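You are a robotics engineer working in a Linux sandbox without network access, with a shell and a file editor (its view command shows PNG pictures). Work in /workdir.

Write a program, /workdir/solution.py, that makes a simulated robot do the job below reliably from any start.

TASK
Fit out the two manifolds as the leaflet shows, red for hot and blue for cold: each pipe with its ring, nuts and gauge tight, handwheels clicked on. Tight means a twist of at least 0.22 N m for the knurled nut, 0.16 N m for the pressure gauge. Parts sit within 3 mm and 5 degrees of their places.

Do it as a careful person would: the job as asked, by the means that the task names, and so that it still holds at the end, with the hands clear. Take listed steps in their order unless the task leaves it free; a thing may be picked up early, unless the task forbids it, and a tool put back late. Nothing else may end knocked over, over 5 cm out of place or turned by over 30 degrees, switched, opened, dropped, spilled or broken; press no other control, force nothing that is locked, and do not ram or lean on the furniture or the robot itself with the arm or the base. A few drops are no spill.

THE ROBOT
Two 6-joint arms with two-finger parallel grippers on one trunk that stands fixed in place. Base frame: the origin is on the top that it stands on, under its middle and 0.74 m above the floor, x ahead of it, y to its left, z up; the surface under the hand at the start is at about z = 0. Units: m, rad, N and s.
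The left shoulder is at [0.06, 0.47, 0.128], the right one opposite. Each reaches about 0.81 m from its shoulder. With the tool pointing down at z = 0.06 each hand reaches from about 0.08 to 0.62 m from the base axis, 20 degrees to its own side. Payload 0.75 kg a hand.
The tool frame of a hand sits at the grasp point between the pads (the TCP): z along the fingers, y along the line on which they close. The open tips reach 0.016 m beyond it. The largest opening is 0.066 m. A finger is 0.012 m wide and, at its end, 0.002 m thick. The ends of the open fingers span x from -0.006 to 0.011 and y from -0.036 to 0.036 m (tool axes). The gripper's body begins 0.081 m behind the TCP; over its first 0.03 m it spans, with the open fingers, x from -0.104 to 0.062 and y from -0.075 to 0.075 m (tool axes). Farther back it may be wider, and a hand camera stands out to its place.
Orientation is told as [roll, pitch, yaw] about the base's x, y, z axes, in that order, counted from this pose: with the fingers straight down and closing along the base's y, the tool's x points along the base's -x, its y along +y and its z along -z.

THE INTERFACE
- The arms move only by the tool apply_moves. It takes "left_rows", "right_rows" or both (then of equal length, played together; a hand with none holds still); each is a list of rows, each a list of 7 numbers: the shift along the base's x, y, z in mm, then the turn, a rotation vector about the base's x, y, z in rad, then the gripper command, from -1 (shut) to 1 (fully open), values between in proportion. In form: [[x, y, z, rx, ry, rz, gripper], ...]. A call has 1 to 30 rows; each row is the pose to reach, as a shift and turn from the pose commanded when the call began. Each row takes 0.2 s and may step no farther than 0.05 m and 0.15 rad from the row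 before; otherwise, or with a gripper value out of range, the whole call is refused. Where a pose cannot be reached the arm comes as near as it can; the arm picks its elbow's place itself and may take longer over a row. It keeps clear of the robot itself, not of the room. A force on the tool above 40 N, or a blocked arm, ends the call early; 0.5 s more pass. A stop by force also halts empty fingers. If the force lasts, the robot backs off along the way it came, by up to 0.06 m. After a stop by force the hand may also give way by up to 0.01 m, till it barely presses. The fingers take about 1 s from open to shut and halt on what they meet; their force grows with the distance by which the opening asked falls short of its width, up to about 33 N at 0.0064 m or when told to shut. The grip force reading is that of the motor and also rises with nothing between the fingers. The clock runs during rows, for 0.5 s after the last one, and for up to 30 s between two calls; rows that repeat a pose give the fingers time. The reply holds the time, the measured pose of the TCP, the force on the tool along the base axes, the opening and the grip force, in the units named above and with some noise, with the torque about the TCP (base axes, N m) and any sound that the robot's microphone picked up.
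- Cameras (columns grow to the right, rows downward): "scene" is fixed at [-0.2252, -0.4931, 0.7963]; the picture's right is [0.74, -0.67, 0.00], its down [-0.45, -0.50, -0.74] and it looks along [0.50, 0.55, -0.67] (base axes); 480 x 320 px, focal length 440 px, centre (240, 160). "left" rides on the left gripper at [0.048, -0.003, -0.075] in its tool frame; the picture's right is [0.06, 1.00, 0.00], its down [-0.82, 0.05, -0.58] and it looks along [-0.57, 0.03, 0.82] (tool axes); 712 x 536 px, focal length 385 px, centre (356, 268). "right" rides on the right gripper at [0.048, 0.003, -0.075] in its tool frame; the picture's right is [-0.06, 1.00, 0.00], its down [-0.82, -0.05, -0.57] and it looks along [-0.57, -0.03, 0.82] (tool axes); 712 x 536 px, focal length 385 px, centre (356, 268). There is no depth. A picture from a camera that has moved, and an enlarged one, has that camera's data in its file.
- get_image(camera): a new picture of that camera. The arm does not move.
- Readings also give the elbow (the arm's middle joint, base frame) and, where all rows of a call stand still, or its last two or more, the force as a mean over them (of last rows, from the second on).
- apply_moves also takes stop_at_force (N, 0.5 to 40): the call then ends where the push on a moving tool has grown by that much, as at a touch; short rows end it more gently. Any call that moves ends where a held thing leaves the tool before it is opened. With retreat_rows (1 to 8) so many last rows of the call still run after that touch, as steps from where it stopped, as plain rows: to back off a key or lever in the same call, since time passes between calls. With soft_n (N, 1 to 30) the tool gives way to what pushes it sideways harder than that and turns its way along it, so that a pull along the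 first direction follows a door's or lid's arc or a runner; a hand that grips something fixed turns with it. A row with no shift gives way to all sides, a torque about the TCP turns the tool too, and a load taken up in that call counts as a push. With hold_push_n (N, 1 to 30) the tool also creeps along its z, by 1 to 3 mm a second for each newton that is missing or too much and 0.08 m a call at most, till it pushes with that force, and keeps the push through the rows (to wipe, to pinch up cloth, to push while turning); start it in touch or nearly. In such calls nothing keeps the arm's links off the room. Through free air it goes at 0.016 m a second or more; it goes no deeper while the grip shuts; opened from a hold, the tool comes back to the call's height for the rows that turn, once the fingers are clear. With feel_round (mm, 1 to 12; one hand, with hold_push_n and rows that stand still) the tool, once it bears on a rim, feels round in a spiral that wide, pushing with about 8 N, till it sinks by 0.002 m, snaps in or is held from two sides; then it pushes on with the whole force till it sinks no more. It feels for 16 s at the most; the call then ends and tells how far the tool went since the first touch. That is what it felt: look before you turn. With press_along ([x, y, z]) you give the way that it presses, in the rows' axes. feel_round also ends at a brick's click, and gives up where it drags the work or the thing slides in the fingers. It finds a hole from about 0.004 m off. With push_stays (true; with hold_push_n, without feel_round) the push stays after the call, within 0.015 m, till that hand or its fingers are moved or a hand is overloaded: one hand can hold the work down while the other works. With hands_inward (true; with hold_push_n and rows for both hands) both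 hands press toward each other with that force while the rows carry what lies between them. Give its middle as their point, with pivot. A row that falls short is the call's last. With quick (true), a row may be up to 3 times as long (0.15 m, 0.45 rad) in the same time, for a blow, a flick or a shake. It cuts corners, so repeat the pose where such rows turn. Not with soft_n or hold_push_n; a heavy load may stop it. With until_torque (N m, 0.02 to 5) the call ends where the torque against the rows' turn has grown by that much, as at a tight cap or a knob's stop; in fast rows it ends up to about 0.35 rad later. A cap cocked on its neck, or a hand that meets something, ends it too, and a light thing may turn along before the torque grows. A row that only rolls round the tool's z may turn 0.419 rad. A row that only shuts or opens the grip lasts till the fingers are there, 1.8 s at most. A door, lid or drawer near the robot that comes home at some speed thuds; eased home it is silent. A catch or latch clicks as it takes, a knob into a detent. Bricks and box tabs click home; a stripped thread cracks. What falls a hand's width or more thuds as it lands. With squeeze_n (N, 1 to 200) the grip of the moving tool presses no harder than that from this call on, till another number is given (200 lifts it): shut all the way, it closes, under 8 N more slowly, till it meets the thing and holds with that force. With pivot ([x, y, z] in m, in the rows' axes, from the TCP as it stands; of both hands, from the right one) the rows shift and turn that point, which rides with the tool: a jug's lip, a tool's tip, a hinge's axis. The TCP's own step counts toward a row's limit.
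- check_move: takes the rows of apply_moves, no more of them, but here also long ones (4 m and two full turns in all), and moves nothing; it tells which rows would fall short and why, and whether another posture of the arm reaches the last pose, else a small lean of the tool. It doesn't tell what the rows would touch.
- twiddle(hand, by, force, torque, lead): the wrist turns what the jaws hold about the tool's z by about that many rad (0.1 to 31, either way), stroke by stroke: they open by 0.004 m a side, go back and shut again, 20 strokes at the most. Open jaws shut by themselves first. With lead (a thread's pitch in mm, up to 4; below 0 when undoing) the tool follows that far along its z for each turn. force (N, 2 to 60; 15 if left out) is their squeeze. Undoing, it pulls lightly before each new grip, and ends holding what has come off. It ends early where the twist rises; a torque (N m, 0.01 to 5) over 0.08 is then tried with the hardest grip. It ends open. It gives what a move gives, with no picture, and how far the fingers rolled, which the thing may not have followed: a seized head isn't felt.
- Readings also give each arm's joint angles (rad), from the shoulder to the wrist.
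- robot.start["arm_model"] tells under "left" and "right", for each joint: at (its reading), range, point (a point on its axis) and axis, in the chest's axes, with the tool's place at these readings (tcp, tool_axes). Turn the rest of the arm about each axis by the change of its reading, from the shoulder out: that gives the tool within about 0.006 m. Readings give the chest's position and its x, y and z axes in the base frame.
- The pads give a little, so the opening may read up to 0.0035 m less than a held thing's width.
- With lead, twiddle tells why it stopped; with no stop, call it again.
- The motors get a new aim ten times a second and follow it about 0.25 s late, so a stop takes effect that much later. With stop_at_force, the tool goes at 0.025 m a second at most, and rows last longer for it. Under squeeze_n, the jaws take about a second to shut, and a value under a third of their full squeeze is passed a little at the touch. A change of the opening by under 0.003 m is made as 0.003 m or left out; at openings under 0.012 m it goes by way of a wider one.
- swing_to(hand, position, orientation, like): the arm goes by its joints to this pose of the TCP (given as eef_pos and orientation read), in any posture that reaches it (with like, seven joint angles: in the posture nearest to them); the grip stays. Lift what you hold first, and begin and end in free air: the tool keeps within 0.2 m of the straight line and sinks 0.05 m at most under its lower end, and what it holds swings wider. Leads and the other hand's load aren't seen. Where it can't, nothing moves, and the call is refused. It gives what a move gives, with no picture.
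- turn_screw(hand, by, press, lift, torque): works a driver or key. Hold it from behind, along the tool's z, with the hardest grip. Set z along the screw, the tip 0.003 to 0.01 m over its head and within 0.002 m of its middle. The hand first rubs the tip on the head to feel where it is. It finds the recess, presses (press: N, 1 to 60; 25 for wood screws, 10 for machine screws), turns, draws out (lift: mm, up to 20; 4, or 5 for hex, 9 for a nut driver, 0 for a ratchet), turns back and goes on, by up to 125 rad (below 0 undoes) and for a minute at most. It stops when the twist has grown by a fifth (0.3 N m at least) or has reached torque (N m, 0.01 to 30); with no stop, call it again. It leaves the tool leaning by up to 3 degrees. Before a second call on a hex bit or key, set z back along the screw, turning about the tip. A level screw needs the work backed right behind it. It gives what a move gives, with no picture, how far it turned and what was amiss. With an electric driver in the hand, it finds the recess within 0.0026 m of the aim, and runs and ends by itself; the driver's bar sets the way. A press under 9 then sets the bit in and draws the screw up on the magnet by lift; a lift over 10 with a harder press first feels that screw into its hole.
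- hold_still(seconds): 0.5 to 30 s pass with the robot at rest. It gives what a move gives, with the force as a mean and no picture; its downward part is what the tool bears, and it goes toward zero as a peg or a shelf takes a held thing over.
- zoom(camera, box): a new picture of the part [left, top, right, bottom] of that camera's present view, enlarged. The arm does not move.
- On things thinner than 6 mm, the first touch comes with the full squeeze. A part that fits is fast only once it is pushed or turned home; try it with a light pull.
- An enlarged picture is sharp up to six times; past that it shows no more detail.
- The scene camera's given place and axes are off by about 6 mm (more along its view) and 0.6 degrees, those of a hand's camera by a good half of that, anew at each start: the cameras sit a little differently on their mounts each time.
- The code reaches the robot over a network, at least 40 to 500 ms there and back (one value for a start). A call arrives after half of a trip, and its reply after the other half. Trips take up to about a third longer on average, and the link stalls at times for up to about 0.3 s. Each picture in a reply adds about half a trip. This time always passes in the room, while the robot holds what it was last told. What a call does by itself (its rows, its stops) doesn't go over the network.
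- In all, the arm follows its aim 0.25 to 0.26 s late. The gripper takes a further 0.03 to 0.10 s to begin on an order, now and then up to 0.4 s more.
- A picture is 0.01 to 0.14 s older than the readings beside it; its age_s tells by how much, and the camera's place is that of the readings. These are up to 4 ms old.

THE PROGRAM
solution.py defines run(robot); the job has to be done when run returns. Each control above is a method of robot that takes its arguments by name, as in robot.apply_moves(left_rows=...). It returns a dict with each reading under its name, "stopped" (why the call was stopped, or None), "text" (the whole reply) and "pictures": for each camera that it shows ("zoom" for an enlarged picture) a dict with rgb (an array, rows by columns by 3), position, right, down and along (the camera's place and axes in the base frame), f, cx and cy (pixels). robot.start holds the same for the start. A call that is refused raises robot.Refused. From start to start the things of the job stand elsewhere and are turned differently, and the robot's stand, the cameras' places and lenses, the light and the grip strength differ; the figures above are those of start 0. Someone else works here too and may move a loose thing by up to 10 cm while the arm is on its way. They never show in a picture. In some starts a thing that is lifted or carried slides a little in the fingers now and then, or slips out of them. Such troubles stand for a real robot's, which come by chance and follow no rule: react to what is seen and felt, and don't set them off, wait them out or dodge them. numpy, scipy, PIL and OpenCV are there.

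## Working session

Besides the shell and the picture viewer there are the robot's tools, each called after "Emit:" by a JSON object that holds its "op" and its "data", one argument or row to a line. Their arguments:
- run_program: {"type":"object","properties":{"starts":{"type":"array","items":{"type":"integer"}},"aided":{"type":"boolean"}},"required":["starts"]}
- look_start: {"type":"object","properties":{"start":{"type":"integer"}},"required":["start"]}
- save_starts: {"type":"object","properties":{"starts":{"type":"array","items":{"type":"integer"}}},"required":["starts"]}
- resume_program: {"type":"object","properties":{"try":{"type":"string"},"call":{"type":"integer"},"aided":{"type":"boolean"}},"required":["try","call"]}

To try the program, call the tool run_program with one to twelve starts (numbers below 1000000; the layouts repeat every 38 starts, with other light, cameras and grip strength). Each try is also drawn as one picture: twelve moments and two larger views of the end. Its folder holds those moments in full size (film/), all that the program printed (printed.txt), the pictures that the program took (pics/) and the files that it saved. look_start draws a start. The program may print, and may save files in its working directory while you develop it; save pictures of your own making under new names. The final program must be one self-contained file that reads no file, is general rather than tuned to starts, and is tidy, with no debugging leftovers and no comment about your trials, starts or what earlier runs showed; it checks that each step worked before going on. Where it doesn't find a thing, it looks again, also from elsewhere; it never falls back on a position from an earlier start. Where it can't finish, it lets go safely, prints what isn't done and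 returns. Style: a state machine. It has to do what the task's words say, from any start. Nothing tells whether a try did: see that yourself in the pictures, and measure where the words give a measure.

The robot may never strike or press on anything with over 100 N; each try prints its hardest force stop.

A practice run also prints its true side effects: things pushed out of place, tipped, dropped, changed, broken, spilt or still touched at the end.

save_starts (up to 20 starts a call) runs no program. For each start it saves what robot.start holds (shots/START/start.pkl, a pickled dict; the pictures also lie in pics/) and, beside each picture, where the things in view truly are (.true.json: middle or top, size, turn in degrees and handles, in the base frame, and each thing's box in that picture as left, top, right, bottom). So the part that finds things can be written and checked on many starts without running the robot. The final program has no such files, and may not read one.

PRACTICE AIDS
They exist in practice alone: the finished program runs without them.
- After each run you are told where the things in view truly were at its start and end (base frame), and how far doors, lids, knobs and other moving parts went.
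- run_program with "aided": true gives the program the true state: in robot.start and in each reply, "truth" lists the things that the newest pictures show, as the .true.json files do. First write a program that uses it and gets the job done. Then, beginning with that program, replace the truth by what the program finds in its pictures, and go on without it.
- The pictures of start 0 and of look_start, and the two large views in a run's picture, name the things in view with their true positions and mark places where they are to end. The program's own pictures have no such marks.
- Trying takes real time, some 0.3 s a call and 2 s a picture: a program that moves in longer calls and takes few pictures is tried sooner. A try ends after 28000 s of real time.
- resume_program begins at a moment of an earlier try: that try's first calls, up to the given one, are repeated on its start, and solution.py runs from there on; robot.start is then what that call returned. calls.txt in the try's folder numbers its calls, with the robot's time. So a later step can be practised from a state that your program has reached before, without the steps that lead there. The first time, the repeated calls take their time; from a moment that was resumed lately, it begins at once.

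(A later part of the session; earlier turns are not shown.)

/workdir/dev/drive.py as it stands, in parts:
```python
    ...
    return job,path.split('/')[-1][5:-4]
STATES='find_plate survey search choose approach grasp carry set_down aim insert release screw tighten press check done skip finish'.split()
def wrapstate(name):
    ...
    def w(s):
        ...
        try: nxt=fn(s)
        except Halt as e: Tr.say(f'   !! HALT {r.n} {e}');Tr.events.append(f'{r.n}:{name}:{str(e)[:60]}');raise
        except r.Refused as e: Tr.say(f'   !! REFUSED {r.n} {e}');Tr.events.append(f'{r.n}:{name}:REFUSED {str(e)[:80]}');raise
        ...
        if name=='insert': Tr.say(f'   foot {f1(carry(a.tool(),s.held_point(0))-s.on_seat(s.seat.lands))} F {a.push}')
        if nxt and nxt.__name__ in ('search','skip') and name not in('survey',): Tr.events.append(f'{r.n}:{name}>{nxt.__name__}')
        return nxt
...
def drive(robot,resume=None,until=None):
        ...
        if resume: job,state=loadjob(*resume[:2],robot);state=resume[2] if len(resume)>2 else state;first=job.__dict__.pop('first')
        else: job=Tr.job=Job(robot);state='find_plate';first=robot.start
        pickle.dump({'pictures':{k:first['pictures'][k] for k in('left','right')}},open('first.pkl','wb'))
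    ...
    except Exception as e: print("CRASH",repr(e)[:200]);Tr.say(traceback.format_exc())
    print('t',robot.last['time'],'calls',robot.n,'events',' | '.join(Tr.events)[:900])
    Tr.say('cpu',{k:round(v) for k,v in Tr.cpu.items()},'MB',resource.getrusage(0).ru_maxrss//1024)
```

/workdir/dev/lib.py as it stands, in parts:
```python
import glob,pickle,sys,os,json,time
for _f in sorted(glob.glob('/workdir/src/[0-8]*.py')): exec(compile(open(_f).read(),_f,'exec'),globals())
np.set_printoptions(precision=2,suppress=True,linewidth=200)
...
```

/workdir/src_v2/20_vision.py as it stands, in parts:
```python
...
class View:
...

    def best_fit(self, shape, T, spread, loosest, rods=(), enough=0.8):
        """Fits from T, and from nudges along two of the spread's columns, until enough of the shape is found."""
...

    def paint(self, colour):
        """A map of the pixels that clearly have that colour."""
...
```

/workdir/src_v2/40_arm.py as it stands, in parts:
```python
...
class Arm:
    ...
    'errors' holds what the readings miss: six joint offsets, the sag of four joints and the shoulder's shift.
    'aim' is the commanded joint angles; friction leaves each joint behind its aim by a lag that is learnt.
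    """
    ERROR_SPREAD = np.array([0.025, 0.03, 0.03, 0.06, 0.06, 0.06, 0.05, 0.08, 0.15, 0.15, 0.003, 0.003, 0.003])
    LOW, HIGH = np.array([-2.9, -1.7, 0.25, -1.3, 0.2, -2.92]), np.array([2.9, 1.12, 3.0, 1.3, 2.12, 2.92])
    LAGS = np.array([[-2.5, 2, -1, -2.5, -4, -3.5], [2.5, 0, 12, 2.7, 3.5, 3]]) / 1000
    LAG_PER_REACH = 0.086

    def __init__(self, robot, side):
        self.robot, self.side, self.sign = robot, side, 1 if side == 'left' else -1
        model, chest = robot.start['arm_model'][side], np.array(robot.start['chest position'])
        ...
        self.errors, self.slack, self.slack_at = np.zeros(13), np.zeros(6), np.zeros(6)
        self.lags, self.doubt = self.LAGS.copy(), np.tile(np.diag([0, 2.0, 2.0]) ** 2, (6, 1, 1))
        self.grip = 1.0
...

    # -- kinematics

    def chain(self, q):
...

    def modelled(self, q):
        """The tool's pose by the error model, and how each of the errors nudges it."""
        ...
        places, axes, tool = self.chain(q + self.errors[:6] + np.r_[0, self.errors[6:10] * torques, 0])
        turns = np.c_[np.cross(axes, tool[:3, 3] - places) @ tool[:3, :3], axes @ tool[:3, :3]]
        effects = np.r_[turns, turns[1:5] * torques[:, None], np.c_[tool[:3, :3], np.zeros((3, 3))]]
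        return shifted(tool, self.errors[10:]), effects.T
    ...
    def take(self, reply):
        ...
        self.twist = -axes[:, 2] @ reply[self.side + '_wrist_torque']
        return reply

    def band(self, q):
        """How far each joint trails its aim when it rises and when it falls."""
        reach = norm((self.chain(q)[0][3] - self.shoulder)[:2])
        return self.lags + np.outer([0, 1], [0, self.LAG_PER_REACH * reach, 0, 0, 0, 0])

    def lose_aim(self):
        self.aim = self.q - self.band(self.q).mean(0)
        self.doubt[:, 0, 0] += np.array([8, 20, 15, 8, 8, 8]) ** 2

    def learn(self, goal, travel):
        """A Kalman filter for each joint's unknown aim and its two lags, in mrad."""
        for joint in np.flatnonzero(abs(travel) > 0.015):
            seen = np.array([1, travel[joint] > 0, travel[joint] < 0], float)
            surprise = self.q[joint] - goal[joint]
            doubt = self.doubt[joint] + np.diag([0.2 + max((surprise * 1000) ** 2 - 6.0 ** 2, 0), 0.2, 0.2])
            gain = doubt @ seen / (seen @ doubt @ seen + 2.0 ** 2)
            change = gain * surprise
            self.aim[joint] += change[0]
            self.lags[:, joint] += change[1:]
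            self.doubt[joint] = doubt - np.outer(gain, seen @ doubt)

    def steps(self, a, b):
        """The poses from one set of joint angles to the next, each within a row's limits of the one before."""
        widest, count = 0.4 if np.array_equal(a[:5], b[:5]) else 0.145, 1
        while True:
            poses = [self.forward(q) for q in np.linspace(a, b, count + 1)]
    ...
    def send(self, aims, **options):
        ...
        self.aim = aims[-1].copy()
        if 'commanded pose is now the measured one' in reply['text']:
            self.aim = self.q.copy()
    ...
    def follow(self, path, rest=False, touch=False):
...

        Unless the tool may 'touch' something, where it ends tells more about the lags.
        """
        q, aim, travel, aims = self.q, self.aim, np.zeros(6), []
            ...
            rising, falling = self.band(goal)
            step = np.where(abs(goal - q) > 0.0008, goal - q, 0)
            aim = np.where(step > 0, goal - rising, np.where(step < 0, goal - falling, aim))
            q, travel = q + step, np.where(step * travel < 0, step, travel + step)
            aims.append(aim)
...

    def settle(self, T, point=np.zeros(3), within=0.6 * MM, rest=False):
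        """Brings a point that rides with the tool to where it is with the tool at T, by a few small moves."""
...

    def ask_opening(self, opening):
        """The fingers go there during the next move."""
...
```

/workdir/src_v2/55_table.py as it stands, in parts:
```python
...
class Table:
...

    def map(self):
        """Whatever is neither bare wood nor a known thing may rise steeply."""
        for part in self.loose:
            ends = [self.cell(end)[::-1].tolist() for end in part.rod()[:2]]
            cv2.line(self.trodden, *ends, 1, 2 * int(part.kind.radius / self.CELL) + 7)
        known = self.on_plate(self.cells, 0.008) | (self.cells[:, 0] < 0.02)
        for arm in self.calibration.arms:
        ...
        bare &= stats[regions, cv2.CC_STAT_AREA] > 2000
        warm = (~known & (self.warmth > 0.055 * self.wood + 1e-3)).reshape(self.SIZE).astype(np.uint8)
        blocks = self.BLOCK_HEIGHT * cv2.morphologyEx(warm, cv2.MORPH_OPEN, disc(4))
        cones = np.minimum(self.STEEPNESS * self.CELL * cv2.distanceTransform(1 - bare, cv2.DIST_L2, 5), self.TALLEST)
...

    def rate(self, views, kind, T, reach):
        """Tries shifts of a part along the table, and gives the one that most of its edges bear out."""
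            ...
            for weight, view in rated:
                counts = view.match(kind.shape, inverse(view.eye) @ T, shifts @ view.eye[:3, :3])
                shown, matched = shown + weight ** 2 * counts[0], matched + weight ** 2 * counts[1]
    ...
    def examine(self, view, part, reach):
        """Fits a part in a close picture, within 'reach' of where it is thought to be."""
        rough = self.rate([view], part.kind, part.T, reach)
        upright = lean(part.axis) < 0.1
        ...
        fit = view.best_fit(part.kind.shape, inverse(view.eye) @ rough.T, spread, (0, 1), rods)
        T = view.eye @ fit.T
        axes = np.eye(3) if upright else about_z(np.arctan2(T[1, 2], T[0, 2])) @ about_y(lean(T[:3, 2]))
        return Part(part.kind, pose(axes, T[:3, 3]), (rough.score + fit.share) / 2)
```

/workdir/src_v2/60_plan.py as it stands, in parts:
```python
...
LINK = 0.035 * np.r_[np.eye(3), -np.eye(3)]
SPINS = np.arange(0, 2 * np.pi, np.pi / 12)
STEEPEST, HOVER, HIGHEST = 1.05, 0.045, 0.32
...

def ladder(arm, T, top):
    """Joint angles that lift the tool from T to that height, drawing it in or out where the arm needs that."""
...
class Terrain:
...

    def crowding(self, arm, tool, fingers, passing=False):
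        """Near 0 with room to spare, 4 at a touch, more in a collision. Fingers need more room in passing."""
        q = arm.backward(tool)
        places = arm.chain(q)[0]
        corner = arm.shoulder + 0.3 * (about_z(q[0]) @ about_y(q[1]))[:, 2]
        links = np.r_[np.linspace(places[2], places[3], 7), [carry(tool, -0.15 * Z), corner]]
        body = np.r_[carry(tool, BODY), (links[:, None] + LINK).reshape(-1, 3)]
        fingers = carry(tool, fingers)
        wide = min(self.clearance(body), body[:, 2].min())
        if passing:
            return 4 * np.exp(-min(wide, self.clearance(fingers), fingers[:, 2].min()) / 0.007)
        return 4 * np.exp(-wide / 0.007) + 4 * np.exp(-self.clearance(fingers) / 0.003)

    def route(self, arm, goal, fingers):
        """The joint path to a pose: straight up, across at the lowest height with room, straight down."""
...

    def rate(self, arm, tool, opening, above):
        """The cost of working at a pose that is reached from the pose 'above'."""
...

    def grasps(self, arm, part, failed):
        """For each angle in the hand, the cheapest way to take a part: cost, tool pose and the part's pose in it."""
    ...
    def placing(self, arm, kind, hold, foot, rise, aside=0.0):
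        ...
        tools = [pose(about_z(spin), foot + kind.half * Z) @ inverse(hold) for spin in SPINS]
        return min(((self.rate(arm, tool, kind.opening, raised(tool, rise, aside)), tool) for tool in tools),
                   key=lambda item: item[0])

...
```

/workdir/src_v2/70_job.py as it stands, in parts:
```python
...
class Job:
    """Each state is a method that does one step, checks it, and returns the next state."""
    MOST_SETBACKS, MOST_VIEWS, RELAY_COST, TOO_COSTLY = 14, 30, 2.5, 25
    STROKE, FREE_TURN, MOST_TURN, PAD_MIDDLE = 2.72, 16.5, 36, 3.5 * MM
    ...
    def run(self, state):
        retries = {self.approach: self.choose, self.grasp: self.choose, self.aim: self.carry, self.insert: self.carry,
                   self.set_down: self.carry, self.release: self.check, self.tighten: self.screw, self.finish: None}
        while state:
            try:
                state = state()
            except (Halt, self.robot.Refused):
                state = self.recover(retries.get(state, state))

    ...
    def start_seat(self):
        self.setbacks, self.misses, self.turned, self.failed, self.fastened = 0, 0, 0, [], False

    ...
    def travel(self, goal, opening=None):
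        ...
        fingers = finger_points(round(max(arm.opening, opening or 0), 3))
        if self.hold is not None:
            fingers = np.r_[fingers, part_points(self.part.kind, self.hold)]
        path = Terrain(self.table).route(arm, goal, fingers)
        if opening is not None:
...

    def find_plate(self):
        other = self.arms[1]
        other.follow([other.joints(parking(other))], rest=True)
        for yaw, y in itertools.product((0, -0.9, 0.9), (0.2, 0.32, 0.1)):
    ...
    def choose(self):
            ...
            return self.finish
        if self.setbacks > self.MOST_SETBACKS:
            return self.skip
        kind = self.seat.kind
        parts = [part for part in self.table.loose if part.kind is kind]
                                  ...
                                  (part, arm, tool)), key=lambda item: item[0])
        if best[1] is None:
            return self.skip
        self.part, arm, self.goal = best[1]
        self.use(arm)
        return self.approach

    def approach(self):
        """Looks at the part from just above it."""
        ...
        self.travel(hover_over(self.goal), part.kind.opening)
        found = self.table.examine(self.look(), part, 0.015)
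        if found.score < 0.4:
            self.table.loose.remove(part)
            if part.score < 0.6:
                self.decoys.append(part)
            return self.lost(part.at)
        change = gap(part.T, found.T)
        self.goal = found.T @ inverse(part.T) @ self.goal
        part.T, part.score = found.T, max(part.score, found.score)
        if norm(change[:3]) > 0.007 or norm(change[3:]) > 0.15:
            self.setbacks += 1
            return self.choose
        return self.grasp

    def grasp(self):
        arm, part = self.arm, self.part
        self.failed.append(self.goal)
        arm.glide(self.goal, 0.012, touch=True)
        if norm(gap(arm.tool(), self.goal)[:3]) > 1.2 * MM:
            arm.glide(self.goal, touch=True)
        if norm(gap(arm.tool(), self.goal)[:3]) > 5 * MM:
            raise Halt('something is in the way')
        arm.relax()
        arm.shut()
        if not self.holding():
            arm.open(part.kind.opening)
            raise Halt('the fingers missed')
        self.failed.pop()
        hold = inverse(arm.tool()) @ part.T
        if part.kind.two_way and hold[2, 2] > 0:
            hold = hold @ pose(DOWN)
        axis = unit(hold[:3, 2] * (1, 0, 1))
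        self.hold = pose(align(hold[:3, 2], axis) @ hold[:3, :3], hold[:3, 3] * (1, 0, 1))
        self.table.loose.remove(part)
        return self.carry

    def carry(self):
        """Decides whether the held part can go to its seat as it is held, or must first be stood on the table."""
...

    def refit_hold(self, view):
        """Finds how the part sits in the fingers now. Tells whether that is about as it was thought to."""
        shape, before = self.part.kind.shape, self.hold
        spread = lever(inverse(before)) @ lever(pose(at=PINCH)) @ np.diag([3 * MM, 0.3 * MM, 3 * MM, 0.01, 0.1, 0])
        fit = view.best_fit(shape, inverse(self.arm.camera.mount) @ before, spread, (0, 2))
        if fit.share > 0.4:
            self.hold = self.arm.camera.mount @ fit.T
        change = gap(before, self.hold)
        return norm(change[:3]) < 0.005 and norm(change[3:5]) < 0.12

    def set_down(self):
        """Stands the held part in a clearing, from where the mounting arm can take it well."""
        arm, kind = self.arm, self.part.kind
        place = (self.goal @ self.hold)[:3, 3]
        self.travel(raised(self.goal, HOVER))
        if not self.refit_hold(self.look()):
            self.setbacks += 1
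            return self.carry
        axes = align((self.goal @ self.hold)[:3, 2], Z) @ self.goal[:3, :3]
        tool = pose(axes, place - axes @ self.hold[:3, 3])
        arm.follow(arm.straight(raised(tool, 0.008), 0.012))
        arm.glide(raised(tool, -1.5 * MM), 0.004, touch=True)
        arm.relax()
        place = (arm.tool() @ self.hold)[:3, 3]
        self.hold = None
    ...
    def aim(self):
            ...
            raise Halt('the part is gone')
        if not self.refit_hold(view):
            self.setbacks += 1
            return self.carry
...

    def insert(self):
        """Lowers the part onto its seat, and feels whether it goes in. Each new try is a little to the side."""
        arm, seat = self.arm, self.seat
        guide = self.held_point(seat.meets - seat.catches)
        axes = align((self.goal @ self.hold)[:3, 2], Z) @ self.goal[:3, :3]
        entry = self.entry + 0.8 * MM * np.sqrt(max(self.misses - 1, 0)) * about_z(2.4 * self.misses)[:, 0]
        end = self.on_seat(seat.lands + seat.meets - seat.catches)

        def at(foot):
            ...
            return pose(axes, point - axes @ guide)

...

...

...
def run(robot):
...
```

View /workdir/v/a.png

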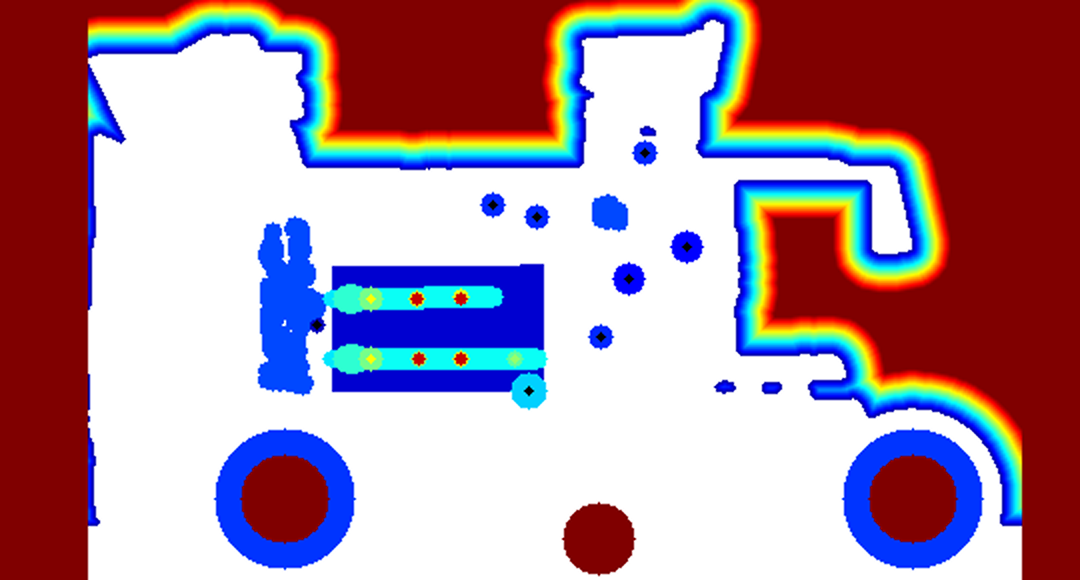

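```bash
cd /workdir; cat > dev/ed.py <<'EOF'
V,F,P,A,S,T,L,J=['/workdir/src/'+n+'.py' for n in '20_vision 30_fixture 35_parts 40_arm 50_survey 55_table 60_plan 70_job'.split()]
def sub(path, old, new):
    s=open(path).read()
    assert s.count(old)==1, (path, old[:70], s.count(old))
    open(path,'w').write(s.replace(old,new))
def between(path, a, b, new):
    s=open(path).read()
    assert s.count(a)==1,(a,s.count(a))
    i=s.index(a);j=s.index(b,i+len(a))
    open(path,'w').write(s[:i]+new+s[j:])
EOF
cd dev; python - <<'EOF'
from ed import *
# ---- arm
sub(A,"""    'aim' is the commanded joint angles; friction leaves each joint behind its aim by a lag that is learnt.
""","""    'aim' is the commanded joint angles. Weight and friction leave each joint off its aim by a lag: one when its
    angle rises and one when it falls, each growing with the joint's load.
""")
between(A,"    LAGS = np.array","\n    def __init__(self, robot, side)","""    LAGS = np.array([[-3.2, 0, -2.8, -2.8, -3.7, -3.8], [3, 34.4, 14.7, 3.5, 4, 3.5]]) / 1000
    LAGS_PER_LOAD = np.array([[0, 31, 0, 65, 50, 0], [0, 81, 0, 65, 45, 0]]) / 1000
""")
between(A,"        self.lags, self.doubt = self.LAGS.copy()","\n    # -- kinematics","""        self.grip, self.doubt = 1.0, np.zeros(6)
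        self.take(robot.start)
        self.aim = self.q.copy()
        self.camera = HandCamera(self.sign, robot.start['pictures'][side], self.forward(self.q), self.opening)
""")
between(A,"    def modelled(self, q):","        turns = np.c_",'''    def loads(self, q):
        """For each joint, the lever of the weight that it bears, less its usual value."""
        places, axes, tool = self.chain(q)
        masses = places[3] + np.outer([0.3, 0.4, 1, 1], carry(tool, (-0.01, 0, -0.1)) - places[3])
        return np.r_[0, (np.cross(masses - places[1:5], -Z) * axes[1:5]).sum(1) - (0.35, 0.25, 0, 0), 0]

    def modelled(self, q):
        """The tool's pose by the error model, and how each of the errors nudges it."""
        loads = self.loads(q)
        places, axes, tool = self.chain(q + self.errors[:6] + np.r_[0, self.errors[6:10], 0] * loads)
''')
sub(A,"turns[1:5] * torques[:, None]","turns[1:5] * loads[1:5, None]")
between(A,"    def band(self, q):","    def steps(self, a, b):",'''    def band(self, q):
        """How far each joint comes to rest from its aim when it rises and when it falls."""
        return self.LAGS + self.LAGS_PER_LOAD * self.loads(q)

    def anchor(self):
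        """Commands the pose of the start outright, so that the aim is known from then on."""
        start = {name: self.robot.start[f'{self.side}_{name}'] for name in ('eef_pos', 'orientation', 'joint angles')}
        try:
            self.take(self.robot.swing_to(hand=self.side, position=start['eef_pos'], orientation=start['orientation'],
                                          like=start['joint angles']))
        except self.robot.Refused:
            self.lose_aim()

    def lose_aim(self):
        self.aim = self.q - self.band(self.q).mean(0)
        self.doubt = self.doubt + np.array([0.008, 0.02, 0.015, 0.008, 0.008, 0.008]) ** 2

    def learn(self, goal, travel):
        """A Kalman filter that corrects the aim by where the joints that moved have come to rest."""
        moved, surprise = abs(travel) > 0.015, self.q - goal
        self.doubt = self.doubt + moved * (0.0003 ** 2 + 0.1 * np.maximum(surprise ** 2 - 0.012 ** 2, 0))
        gain = moved * self.doubt / (self.doubt + 0.0035 ** 2)
        self.aim, self.doubt = self.aim + gain * surprise, self.doubt * (1 - gain)

''')
between(A,"        if 'commanded pose is now","        return reply\n\n    def follow","""        stiff = 'torque grew' in (reply['stopped'] or '')
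        if 'commanded pose is now the measured one' in reply['text']:
            self.aim, self.doubt = self.q.copy(), np.zeros(6)
        elif stiff:
            self.aim[5] = self.q[5] + 0.01
        elif reply['stopped']:
            self.lose_aim()
        if reply['stopped'] and not stiff:
            raise Halt(reply['stopped'])
""")
sub(A,"""        Unless the tool may 'touch' something, where it ends tells more about the lags.
""","""        Friction best holds a joint still when it is aimed midway between its lags.
        Unless the tool may 'touch' something, where it ends is checked, and tells more about the aim.
""")
sub(A,"""            step = np.where(abs(goal - q) > 0.0008, goal - q, 0)
            aim = np.where(step > 0, goal - rising, np.where(step < 0, goal - falling, aim))
""","""            step = np.where(abs(goal - q) > np.where(travel, 0.0008, 0.0013), goal - q, 0)
            aim = np.select([step > 0, step < 0, travel == 0],
                            [goal - rising, goal - falling, q - (rising + falling) / 2], aim)
""")
between(A,"    def settle(self, T,","    def ask_opening",'''    def settle(self, T, point=np.zeros(3), within=0.6 * MM, **options):
        """Brings a point that rides with the tool to where it is with the tool at T, by a few small moves."""
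        for _ in range(4):
            miss = carry(self.tool(), point) - carry(T, point)
            if norm(miss * (1, 1, 0.5)) < within:
                break
            self.glide(T, 0.01, **options)

''')
# ---- table
sub(T,"""        warm = (~known & (self.warmth > 0.055 * self.wood + 1e-3)).reshape(self.SIZE).astype(np.uint8)
""","""        warm = (~known & (self.warmth > 0.055 * self.wood + 1e-3)).reshape(self.SIZE) & (1 - self.trodden)
""")
sub(T,"""        for part in self.loose:
            ends = [self.cell(end)[::-1].tolist() for end in part.rod()[:2]]
            cv2.line(self.trodden, *ends, 1, 2 * int(part.kind.radius / self.CELL) + 7)
""","""        for part in self.loose:
            self.tread(part, 0.01)
""")
sub(T,"""    def map(self):""",'''    def tread(self, part, margin):
        """Takes the table to be bare that far around a part."""
        ends = [self.cell(end)[::-1].tolist() for end in part.rod()[:2]]
        cv2.line(self.trodden, *ends, 1, 2 * int((part.kind.radius + margin) / self.CELL) + 1)

    def map(self):''')
sub(T,"    def rate(self, views, kind, T, reach):","    def rate(self, views, kind, T, reach, covers=()):")
sub(T,"inverse(view.eye) @ T, shifts @ view.eye[:3, :3])","inverse(view.eye) @ T, shifts @ view.eye[:3, :3], covers)")
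between(T,"        rough = self.rate([view], part.kind","        T = view.eye @ fit.T","""        rods = [rod for rod in self.rods(part) if norm(rod[0] + rod[1] - 2 * part.at) > 0.02]
        rough = self.rate([view], part.kind, part.T, reach, moved_rods(inverse(part.T), rods))
        upright = abs(part.axis[2]) > 0.99
        sway = 0.01 if upright else 0.15
        spread = np.diag([2 * MM, 2 * MM, 1.5 * MM, sway, sway, 0])
        fit = view.best_fit(part.kind.shape, inverse(view.eye) @ rough.T, spread, moved_rods(inverse(rough.T), rods))
""")
sub(T,"axes = np.eye(3) if upright else","axes = part.T[:3, :3] if upright else")
between(V,"    def best_fit(self","    def paint(self",'''    def best_fit(self, shape, T, spread, rods=(), enough=0.75):
        """Fits from T, and from nudges along the spread's first two columns, until enough of the shape is found."""
        best = Fit(T, np.zeros((6, 6)), 0, 0)
        for steps in sorted(grid(*[np.arange(-2, 3) * 0.8] * 2), key=norm)[:21]:
            fit = self.fit(shape, T, spread, rods=rods, start=np.r_[steps, np.zeros(spread.shape[1] - 2)])
            best = max(best, fit, key=lambda each: each.share)
            if best.share > enough:
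                break
        return best

''')
# ---- plan
sub(L,"SPINS = np.arange","""HAND_BALLS = np.array([(x, side * y, z, radius) for side in (1, -1) for x, y, z, radius in
                       ((2, 22, 4, 18), (-29, 25, -74, 27), (2, 30, -54, 37))]) * MM
SPINS = np.arange""")
between(L,"    def crowding(self, arm","    def route(",'''    def crowding(self, arm, tool, fingers, passing=False):
        """Near 0 with room to spare, 4 at a touch, more in a collision. Fingers need more room in passing."""
        q = arm.backward(tool)
        places = arm.chain(q)[0]
        corner = arm.shoulder + 0.3 * (about_z(q[0]) @ about_y(q[1]))[:, 2]
        links = np.r_[np.linspace(places[2], places[3], 7), [carry(tool, -0.15 * Z), corner]]
        body = np.r_[carry(tool, BODY), (links[:, None] + LINK).reshape(-1, 3)]
        fingers = carry(tool, fingers)
        wide = min(self.clearance(body), body[:, 2].min())
        if passing:
            return 4 * np.exp(-min(wide, self.clearance(fingers), fingers[:, 2].min()) / 0.007)
        return 4 * np.exp(-np.array([wide / 0.007, self.clearance(fingers) / 0.003, leeway(arm, tool) / 0.006])).sum()

''')
sub(L,"def ladder(arm, T, top):",'''def leeway(arm, tool):
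    """How much nearer the arm would let its hand come to its own base or to the mast."""
    balls = carry(tool, HAND_BALLS[:, :3])
    return min((norm(balls - centre) - HAND_BALLS[:, 3]).min() - radius
               for centre, radius in (((*arm.shoulder[:2], 0.054), 0.105), (0.042 * Z, 0.049)))


def ladder(arm, T, top):''')
between(L,"    def rate(self, arm, tool, opening, above):","    def grasps(",'''    def rate(self, arm, tool, opening, *above):
        """The cost of working at a pose that is reached from the poses 'above'."""
        if tilt(tool) > STEEPEST or not (arm.reaches(tool, 0.06) and all(arm.reaches(T, 0.04) for T in above)):
            return np.inf
        q, fingers = arm.backward(tool), finger_points(opening)
        stretch = max(0.95 - min(arm.backward(T)[2] for T in (tool, *above)), 0) / 0.3
        return (max(self.crowding(arm, T, fingers) for T in (tool, above[0]))
                + 0.8 * tilt(tool) ** 2 + stretch ** 2 + 0.03 * q[5] ** 2 + 3 * max(abs(q[5]) - 2.5, 0))

''')
sub(L,"""        return min(((self.rate(arm, tool, kind.opening, raised(tool, rise, aside)), tool) for tool in tools),
                   key=lambda item: item[0])""","""        return min(((self.rate(arm, tool, kind.opening, raised(tool, rise, aside), raised(tool, rise)), tool)
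                    for tool in tools), key=lambda item: item[0])""")
# ---- job
sub(J,"""        other = self.arms[1]
""","""        for arm in self.arms:
            arm.anchor()
        return self.find_plate

    def find_plate(self):
        other = self.arms[1]
""")
s=open(J).read();s=s.replace("    def find_plate(self):","    def wake(self):",1).replace("job.run(job.find_plate)","job.run(job.wake)");open(J,'w').write(s)
sub(J,"""        if best[1] is None:
            return self.skip
        self.part, arm, self.goal = best[1]
""","""        if best[1] is None:
            self.table.tread(parts[0], 0.012 + 0.003 * self.setbacks)
            self.setbacks += 1
            return self.lost(parts[0].at)
        self.part, arm, self.goal = best[1]
        self.failed.append(self.goal)
""")
between(J,"        found = self.table.examine(self.look(), part, 0.015)","    def carry(self):",'''        found = self.table.examine(self.look(), part, 0.015)
        change = gap(part.T, found.T)
        if found.score < 0.45:
            self.table.loose.remove(part)
            if part.score < 0.6:
                self.decoys.append(part)
            return self.lost(part.at)
        self.goal = found.T @ inverse(part.T) @ self.goal
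        part.T, part.score = found.T, max(part.score, found.score)
        if norm(change[:3]) > 0.007 or norm(change[3:]) > 0.15:
            self.failed.pop()
            self.setbacks += 1
            return self.choose
        return self.grasp

    def grasp(self):
        arm, part = self.arm, self.part
        arm.glide(self.goal, 0.012, touch=True)
        arm.settle(self.goal, PINCH, within=1.2 * MM, touch=True)
        miss = carry(arm.tool(), PINCH) - carry(self.goal, PINCH)
        if norm(miss) > 5 * MM or miss[2] > 0.55 * part.kind.half:
            raise Halt('something is in the way')
        arm.relax()
        arm.shut()
        if not self.holding():
            arm.open(part.kind.opening)
            raise Halt('the fingers missed')
        self.failed.pop()
        hold = inverse(arm.tool()) @ part.T
        if part.kind.two_way and hold[2, 2] > 0:
            hold = hold @ pose(DOWN)
        axis = unit(hold[:3, 2] * (1, 0, 1))
        self.hold = pose(align(hold[:3, 2], axis) @ hold[:3, :3], hold[:3, 3] * (1, 0, 1))
        self.table.loose.remove(part)
        return self.carry

''')
between(J,"    def refit_hold(self, view):","    def set_down(self):",'''    def refit_hold(self, view):
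        """Finds how the part sits in the fingers now, and rights the goal by that. Tells whether the goal still does.

        A ring's picture tells little of its angle, so it is taken to have turned only where that fits far better.
        """
        kind, before, mount = self.part.kind, self.hold, self.arm.camera.mount
        best, least = None, 0.5
        for angle in [None] * (kind is RING) + sorted(np.arange(-6, 7) * 0.25, key=abs):
            hold = pose(about_y(angle or 0), PINCH) @ pose(at=-PINCH) @ before
            spread = np.diag([3 * MM, 0.3 * MM, 3 * MM, 0.01, 0.1 * (angle is not None), 0])[:, [0, 2, 1, 3, 4]]
            fit = view.best_fit(kind.shape, inverse(mount) @ hold, lever(inverse(hold) @ pose(at=PINCH)) @ spread)
            if fit.share > least:
                best, least = fit, fit.share + 0.05
            if least > 0.7:
                break
        if best is None:
            raise Halt('the held part does not show')
        self.hold = mount @ best.T
        axes = align((self.goal @ self.hold)[:3, 2], Z) @ self.goal[:3, :3]
        self.goal = pose(axes, (self.goal @ before)[:3, 3] - axes @ self.hold[:3, 3])
        change = gap(before, self.hold)
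        return norm(change[:3]) < 0.005 and norm(change[3:5]) < 0.12

''')
sub(J,"""        place = (self.goal @ self.hold)[:3, 3]
        self.travel(raised(self.goal, HOVER))
        if not self.refit_hold(self.look()):
""","""        self.travel(raised(self.goal, HOVER))
        if not (self.refit_hold(self.look()) and arm.reaches(self.goal)):
""")
sub(J,"""        axes = align((self.goal @ self.hold)[:3, 2], Z) @ self.goal[:3, :3]
        tool = pose(axes, place - axes @ self.hold[:3, 3])
        arm.follow(arm.straight(raised(tool, 0.008), 0.012))
        arm.glide(raised(tool, -1.5 * MM), 0.004, touch=True)
""","""        arm.glide(raised(self.goal, 0.008), 0.012)
        arm.glide(raised(self.goal, -1.5 * MM), 0.004, touch=True)
""")
sub(J,"""        if not self.refit_hold(view):
""","""        if not (self.refit_hold(view) and self.arm.reaches(raised(self.goal, seat.rise))):
""")
between(J,"    def insert(self):","    def release(self):",'''    def insert(self):
        """Lowers the part in steps, each only a light push beyond where it is. Where it sticks, it tries to the side."""
        arm, seat = self.arm, self.seat
        guide, axes = self.held_point(seat.meets - seat.catches), self.goal[:3, :3]
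        end = self.on_seat(seat.lands + seat.meets - seat.catches)

        def at(foot, side=0):
            share = (seat.catches - foot) / (seat.catches - seat.lands)
            point = self.entry + np.clip(share, 0, 1) * (end - self.entry) * (1, 1, 0) + (foot - seat.catches) * Z
            return pose(axes, point + side - axes @ guide)

        arm.glide(at(seat.meets + 0.012), 0.015)
        arm.glide(at(seat.catches + 0.004), 0.008, touch=seat.catches < seat.meets)
        foot, side, stalls = seat.catches + 0.003, 0, 0
        arm.settle(at(foot), guide, touch=seat.catches < seat.meets)
        while stalls < 5 and self.holding():
            sliding = seat.on_pipe and seat.lands + 0.012 < foot < seat.catches - 0.006
            wanted = max(foot - (0.02 if sliding else 0.007), seat.lands + 0.005 if sliding else seat.lands - 0.003)
            arm.glide(at(wanted, side), 0.008 if sliding else 0.004, touch=True)
            miss = carry(arm.tool(), guide) - carry(at(wanted), guide)
            before, foot = foot, wanted + miss[2]
            if norm(miss[:2]) > 0.007:
                break
            if foot < seat.lands + 0.0015 or foot < seat.lands + 0.0028 and foot > before - 0.001:
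                return self.release
            if foot > before - 0.002 and foot > seat.lands + 0.0028:
                side = 1.3 * MM * (stalls > 0) * about_z(2.4 * (stalls + self.setbacks))[:, 0]
                arm.glide(at(foot + 0.002, side), touch=True)
                stalls += 1
        raise Halt('the part did not go in')

''')
sub(J,"""            if not self.holding():
                arm.open(self.seat.kind.opening)
                return self.check
""","""            if not self.holding():
                arm.open(self.seat.kind.opening)
                self.setbacks += 3
                return self.check
""")
sub(J,"self.setbacks, self.misses, self.turned, self.failed, self.fastened = 0, 0, 0, [], False","self.setbacks, self.turned, self.failed, self.fastened = 0, 0, [], False")
sub(J,"""            try:
                state = state()
""","""            if self.setbacks > self.MOST_SETBACKS and state not in (self.finish, self.done):
                state = self.skip
            try:
                state = state()
""")
sub(J,"""        if self.setbacks > self.MOST_SETBACKS:
            return self.skip
        kind =""","        kind =")
sub(J,"""        if retry and self.setbacks > self.MOST_SETBACKS + 4:
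            return self.finish if self.calibration.place is None or retry == self.skip else self.skip
""","")
sub(J,"""        if self.hold is not None:
            return self.finish
        self.undone""","""        if self.hold is not None or self.calibration.place is None or not self.seats:
            return self.finish
        self.undone""")
sub(J,"self.tighten: self.screw, self.finish: None}","self.tighten: self.screw,\n                   self.screw: self.check, self.press: self.check, self.finish: None}")
sub(J,".score > 0.3:",".score > 0.45:")
sub(J,"MOST_SETBACKS, MOST_VIEWS, RELAY_COST, TOO_COSTLY = 14,","MOST_SETBACKS, MOST_VIEWS, RELAY_COST, TOO_COSTLY = 18,")
D='/workdir/dev/drive.py'
sub(D,"STATES='find_plate","STATES='wake find_plate");sub(D,"state='find_plate';","state='wake';")
sub(D,"if nxt and nxt.__name__ in ('search','skip') and name not in('survey',):","if nxt and (nxt.__name__ in ('search','skip') and name not in('survey','search') or nxt.__name__ in('set_down','carry') and name!='grasp'):")
sub(D,"Tr.events.append(f'{r.n}:{name}:{str(e)[:60]}')","Tr.events.append(f'{r.n}:{name}:{str(e)[-28:] if len(str(e))<40 else str(e)[28:70]}')")
sub(D,"'events',' | '.join(Tr.events)[:900]","'left',len(job.seats),'undone',len(job.undone),'|'.join(Tr.events)[:500]")
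EOF
cat > chk.py <<'EOF'
from drive import *
class R: pass
res={}
for run in sys.argv[1:]:
    tr=open(f'/workdir/runs/{run}/trace.txt').read();import re
    ns={int(n):k for n,k in re.findall(r'CHECK l \n   examine (\d+) (?:red |blue )?(\w+)',tr) if int(n)<260}
    job,_=loadjob(run,sorted(int(os.path.basename(p)[:4]) for p in glob.glob(f'/workdir/runs/{run}/states/*choose.pkl'))[4],R);a=job.arms[0];a.slack*=0
    for n,name,kw,rep in readlog(run):
        if n>260: break
        if n in ns:
            v=View(rep['pictures']['left'],a.camera.balance);a.camera.mask_fingers(v,.066);v.arm=a;v.q=a.backward(a.camera.read_tool(v));locate(v)
            job.calibration.sight(v,moved_rods(inverse(job.calibration.plate),[p.rod() for p in job.table.mounted]))
            at=a.tool(v.q)[:3,3];seat=min(SEATS[4:8],key=lambda s:norm(carry(job.calibration.plate,(*s.place,.1))-at))
            for kind,z in ((RING,.0845),(NUT,.0875)):
                p=job.table.examine(v,Part(kind,pose(at=carry(job.calibration.plate,(*seat.place,z)))),.003);res.setdefault((kind.name,'after',ns[n],seat.manifold),[]).append(p.score)
for k,v in sorted(res.items()): print(k,np.sort(v))
EOF
python chk.py 024_start36 024_start27 024_start5 024_start20 024_start33 024_start29
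```

```text
Traceback (most recent call last):
  File "/workdir/dev/chk.py", line 15, in <module>
    p=job.table.examine(v,Part(kind,pose(at=carry(job.calibration.plate,(*seat.place,z)))),.003);res.setdefault((kind.name,'after',ns[n],seat.manifold),[]).append(p.score)
  File "/workdir/dev/drive.py", line 81, in examine
    p=_ex(s,view,part,*a,**k);Tr.say(f'   examine {Tr.robot.n} {part.kind.name} s {p.score:.2f} moved {f1(p.at-part.at)} {Tr.truth(p.kind,p.at)}');return p
                                                   ^^^^^^^^^^
AttributeError: 'NoneType' object has no attribute 'n'
```

```bash
cd /workdir; ls; ls src dev runs | head -100; wc -l src/*
```

```text
dev
pics
runs
shots
solution.py
src
src_old1
src_old2
src_v1
src_v2
start0
v
dev:
__pycache__
align.py
ba.py
bal.py
calls.py
chk.py
circ.py
circ2.py
col.py
crop.py
data.py
drive.py
ed.py
edges.py
exp.py
fing.pkl
fing.py
g1.py
geo.pkl
geo.py
ins.py
k.py
kin.py
lag1.py
lagan.py
lagdata.py
layouts.py
lib.py
obs.pkl
ortho.py
pics.py
play.py
play2.py
play3.py
play4.py
play5.py
poses.pkl
poses2.pkl
rng.sh
selfcol.py
selfcol2.py
selfcol3.py
selfcol4.py
sfm.py
sights.py
spot1.py
survey0.py
t1.py
t2.py
t3.py
t4.py
terr.py
views.py

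runs:
002_start1
004_start0
005_start0
006_start0
007_start0
008_start0
008_start5
009_start0
009_start5
010_start0
010_start2
011_start0
012_start0
013_start0
014_start0
015_start0
016_start0
017_start0
018_start0
019_start0
020_start0
021_start1
021_start11
021_start14
021_start2
021_start23
021_start25
021_start27
021_start33
021_start34
021_start36
021_start5
021_start9
022_start0
022_start2
023_start0
024_start11
024_start20
024_start23
024_start25
024_start27
024_start29
024_start33
024_start34
   98 src/10_geometry.py
  230 src/20_vision.py
   92 src/30_fixture.py
  100 src/35_parts.py
  287 src/40_arm.py
  101 src/50_survey.py
  180 src/55_table.py
  215 src/60_plan.py
  478 src/70_job.py
 1781 total
```

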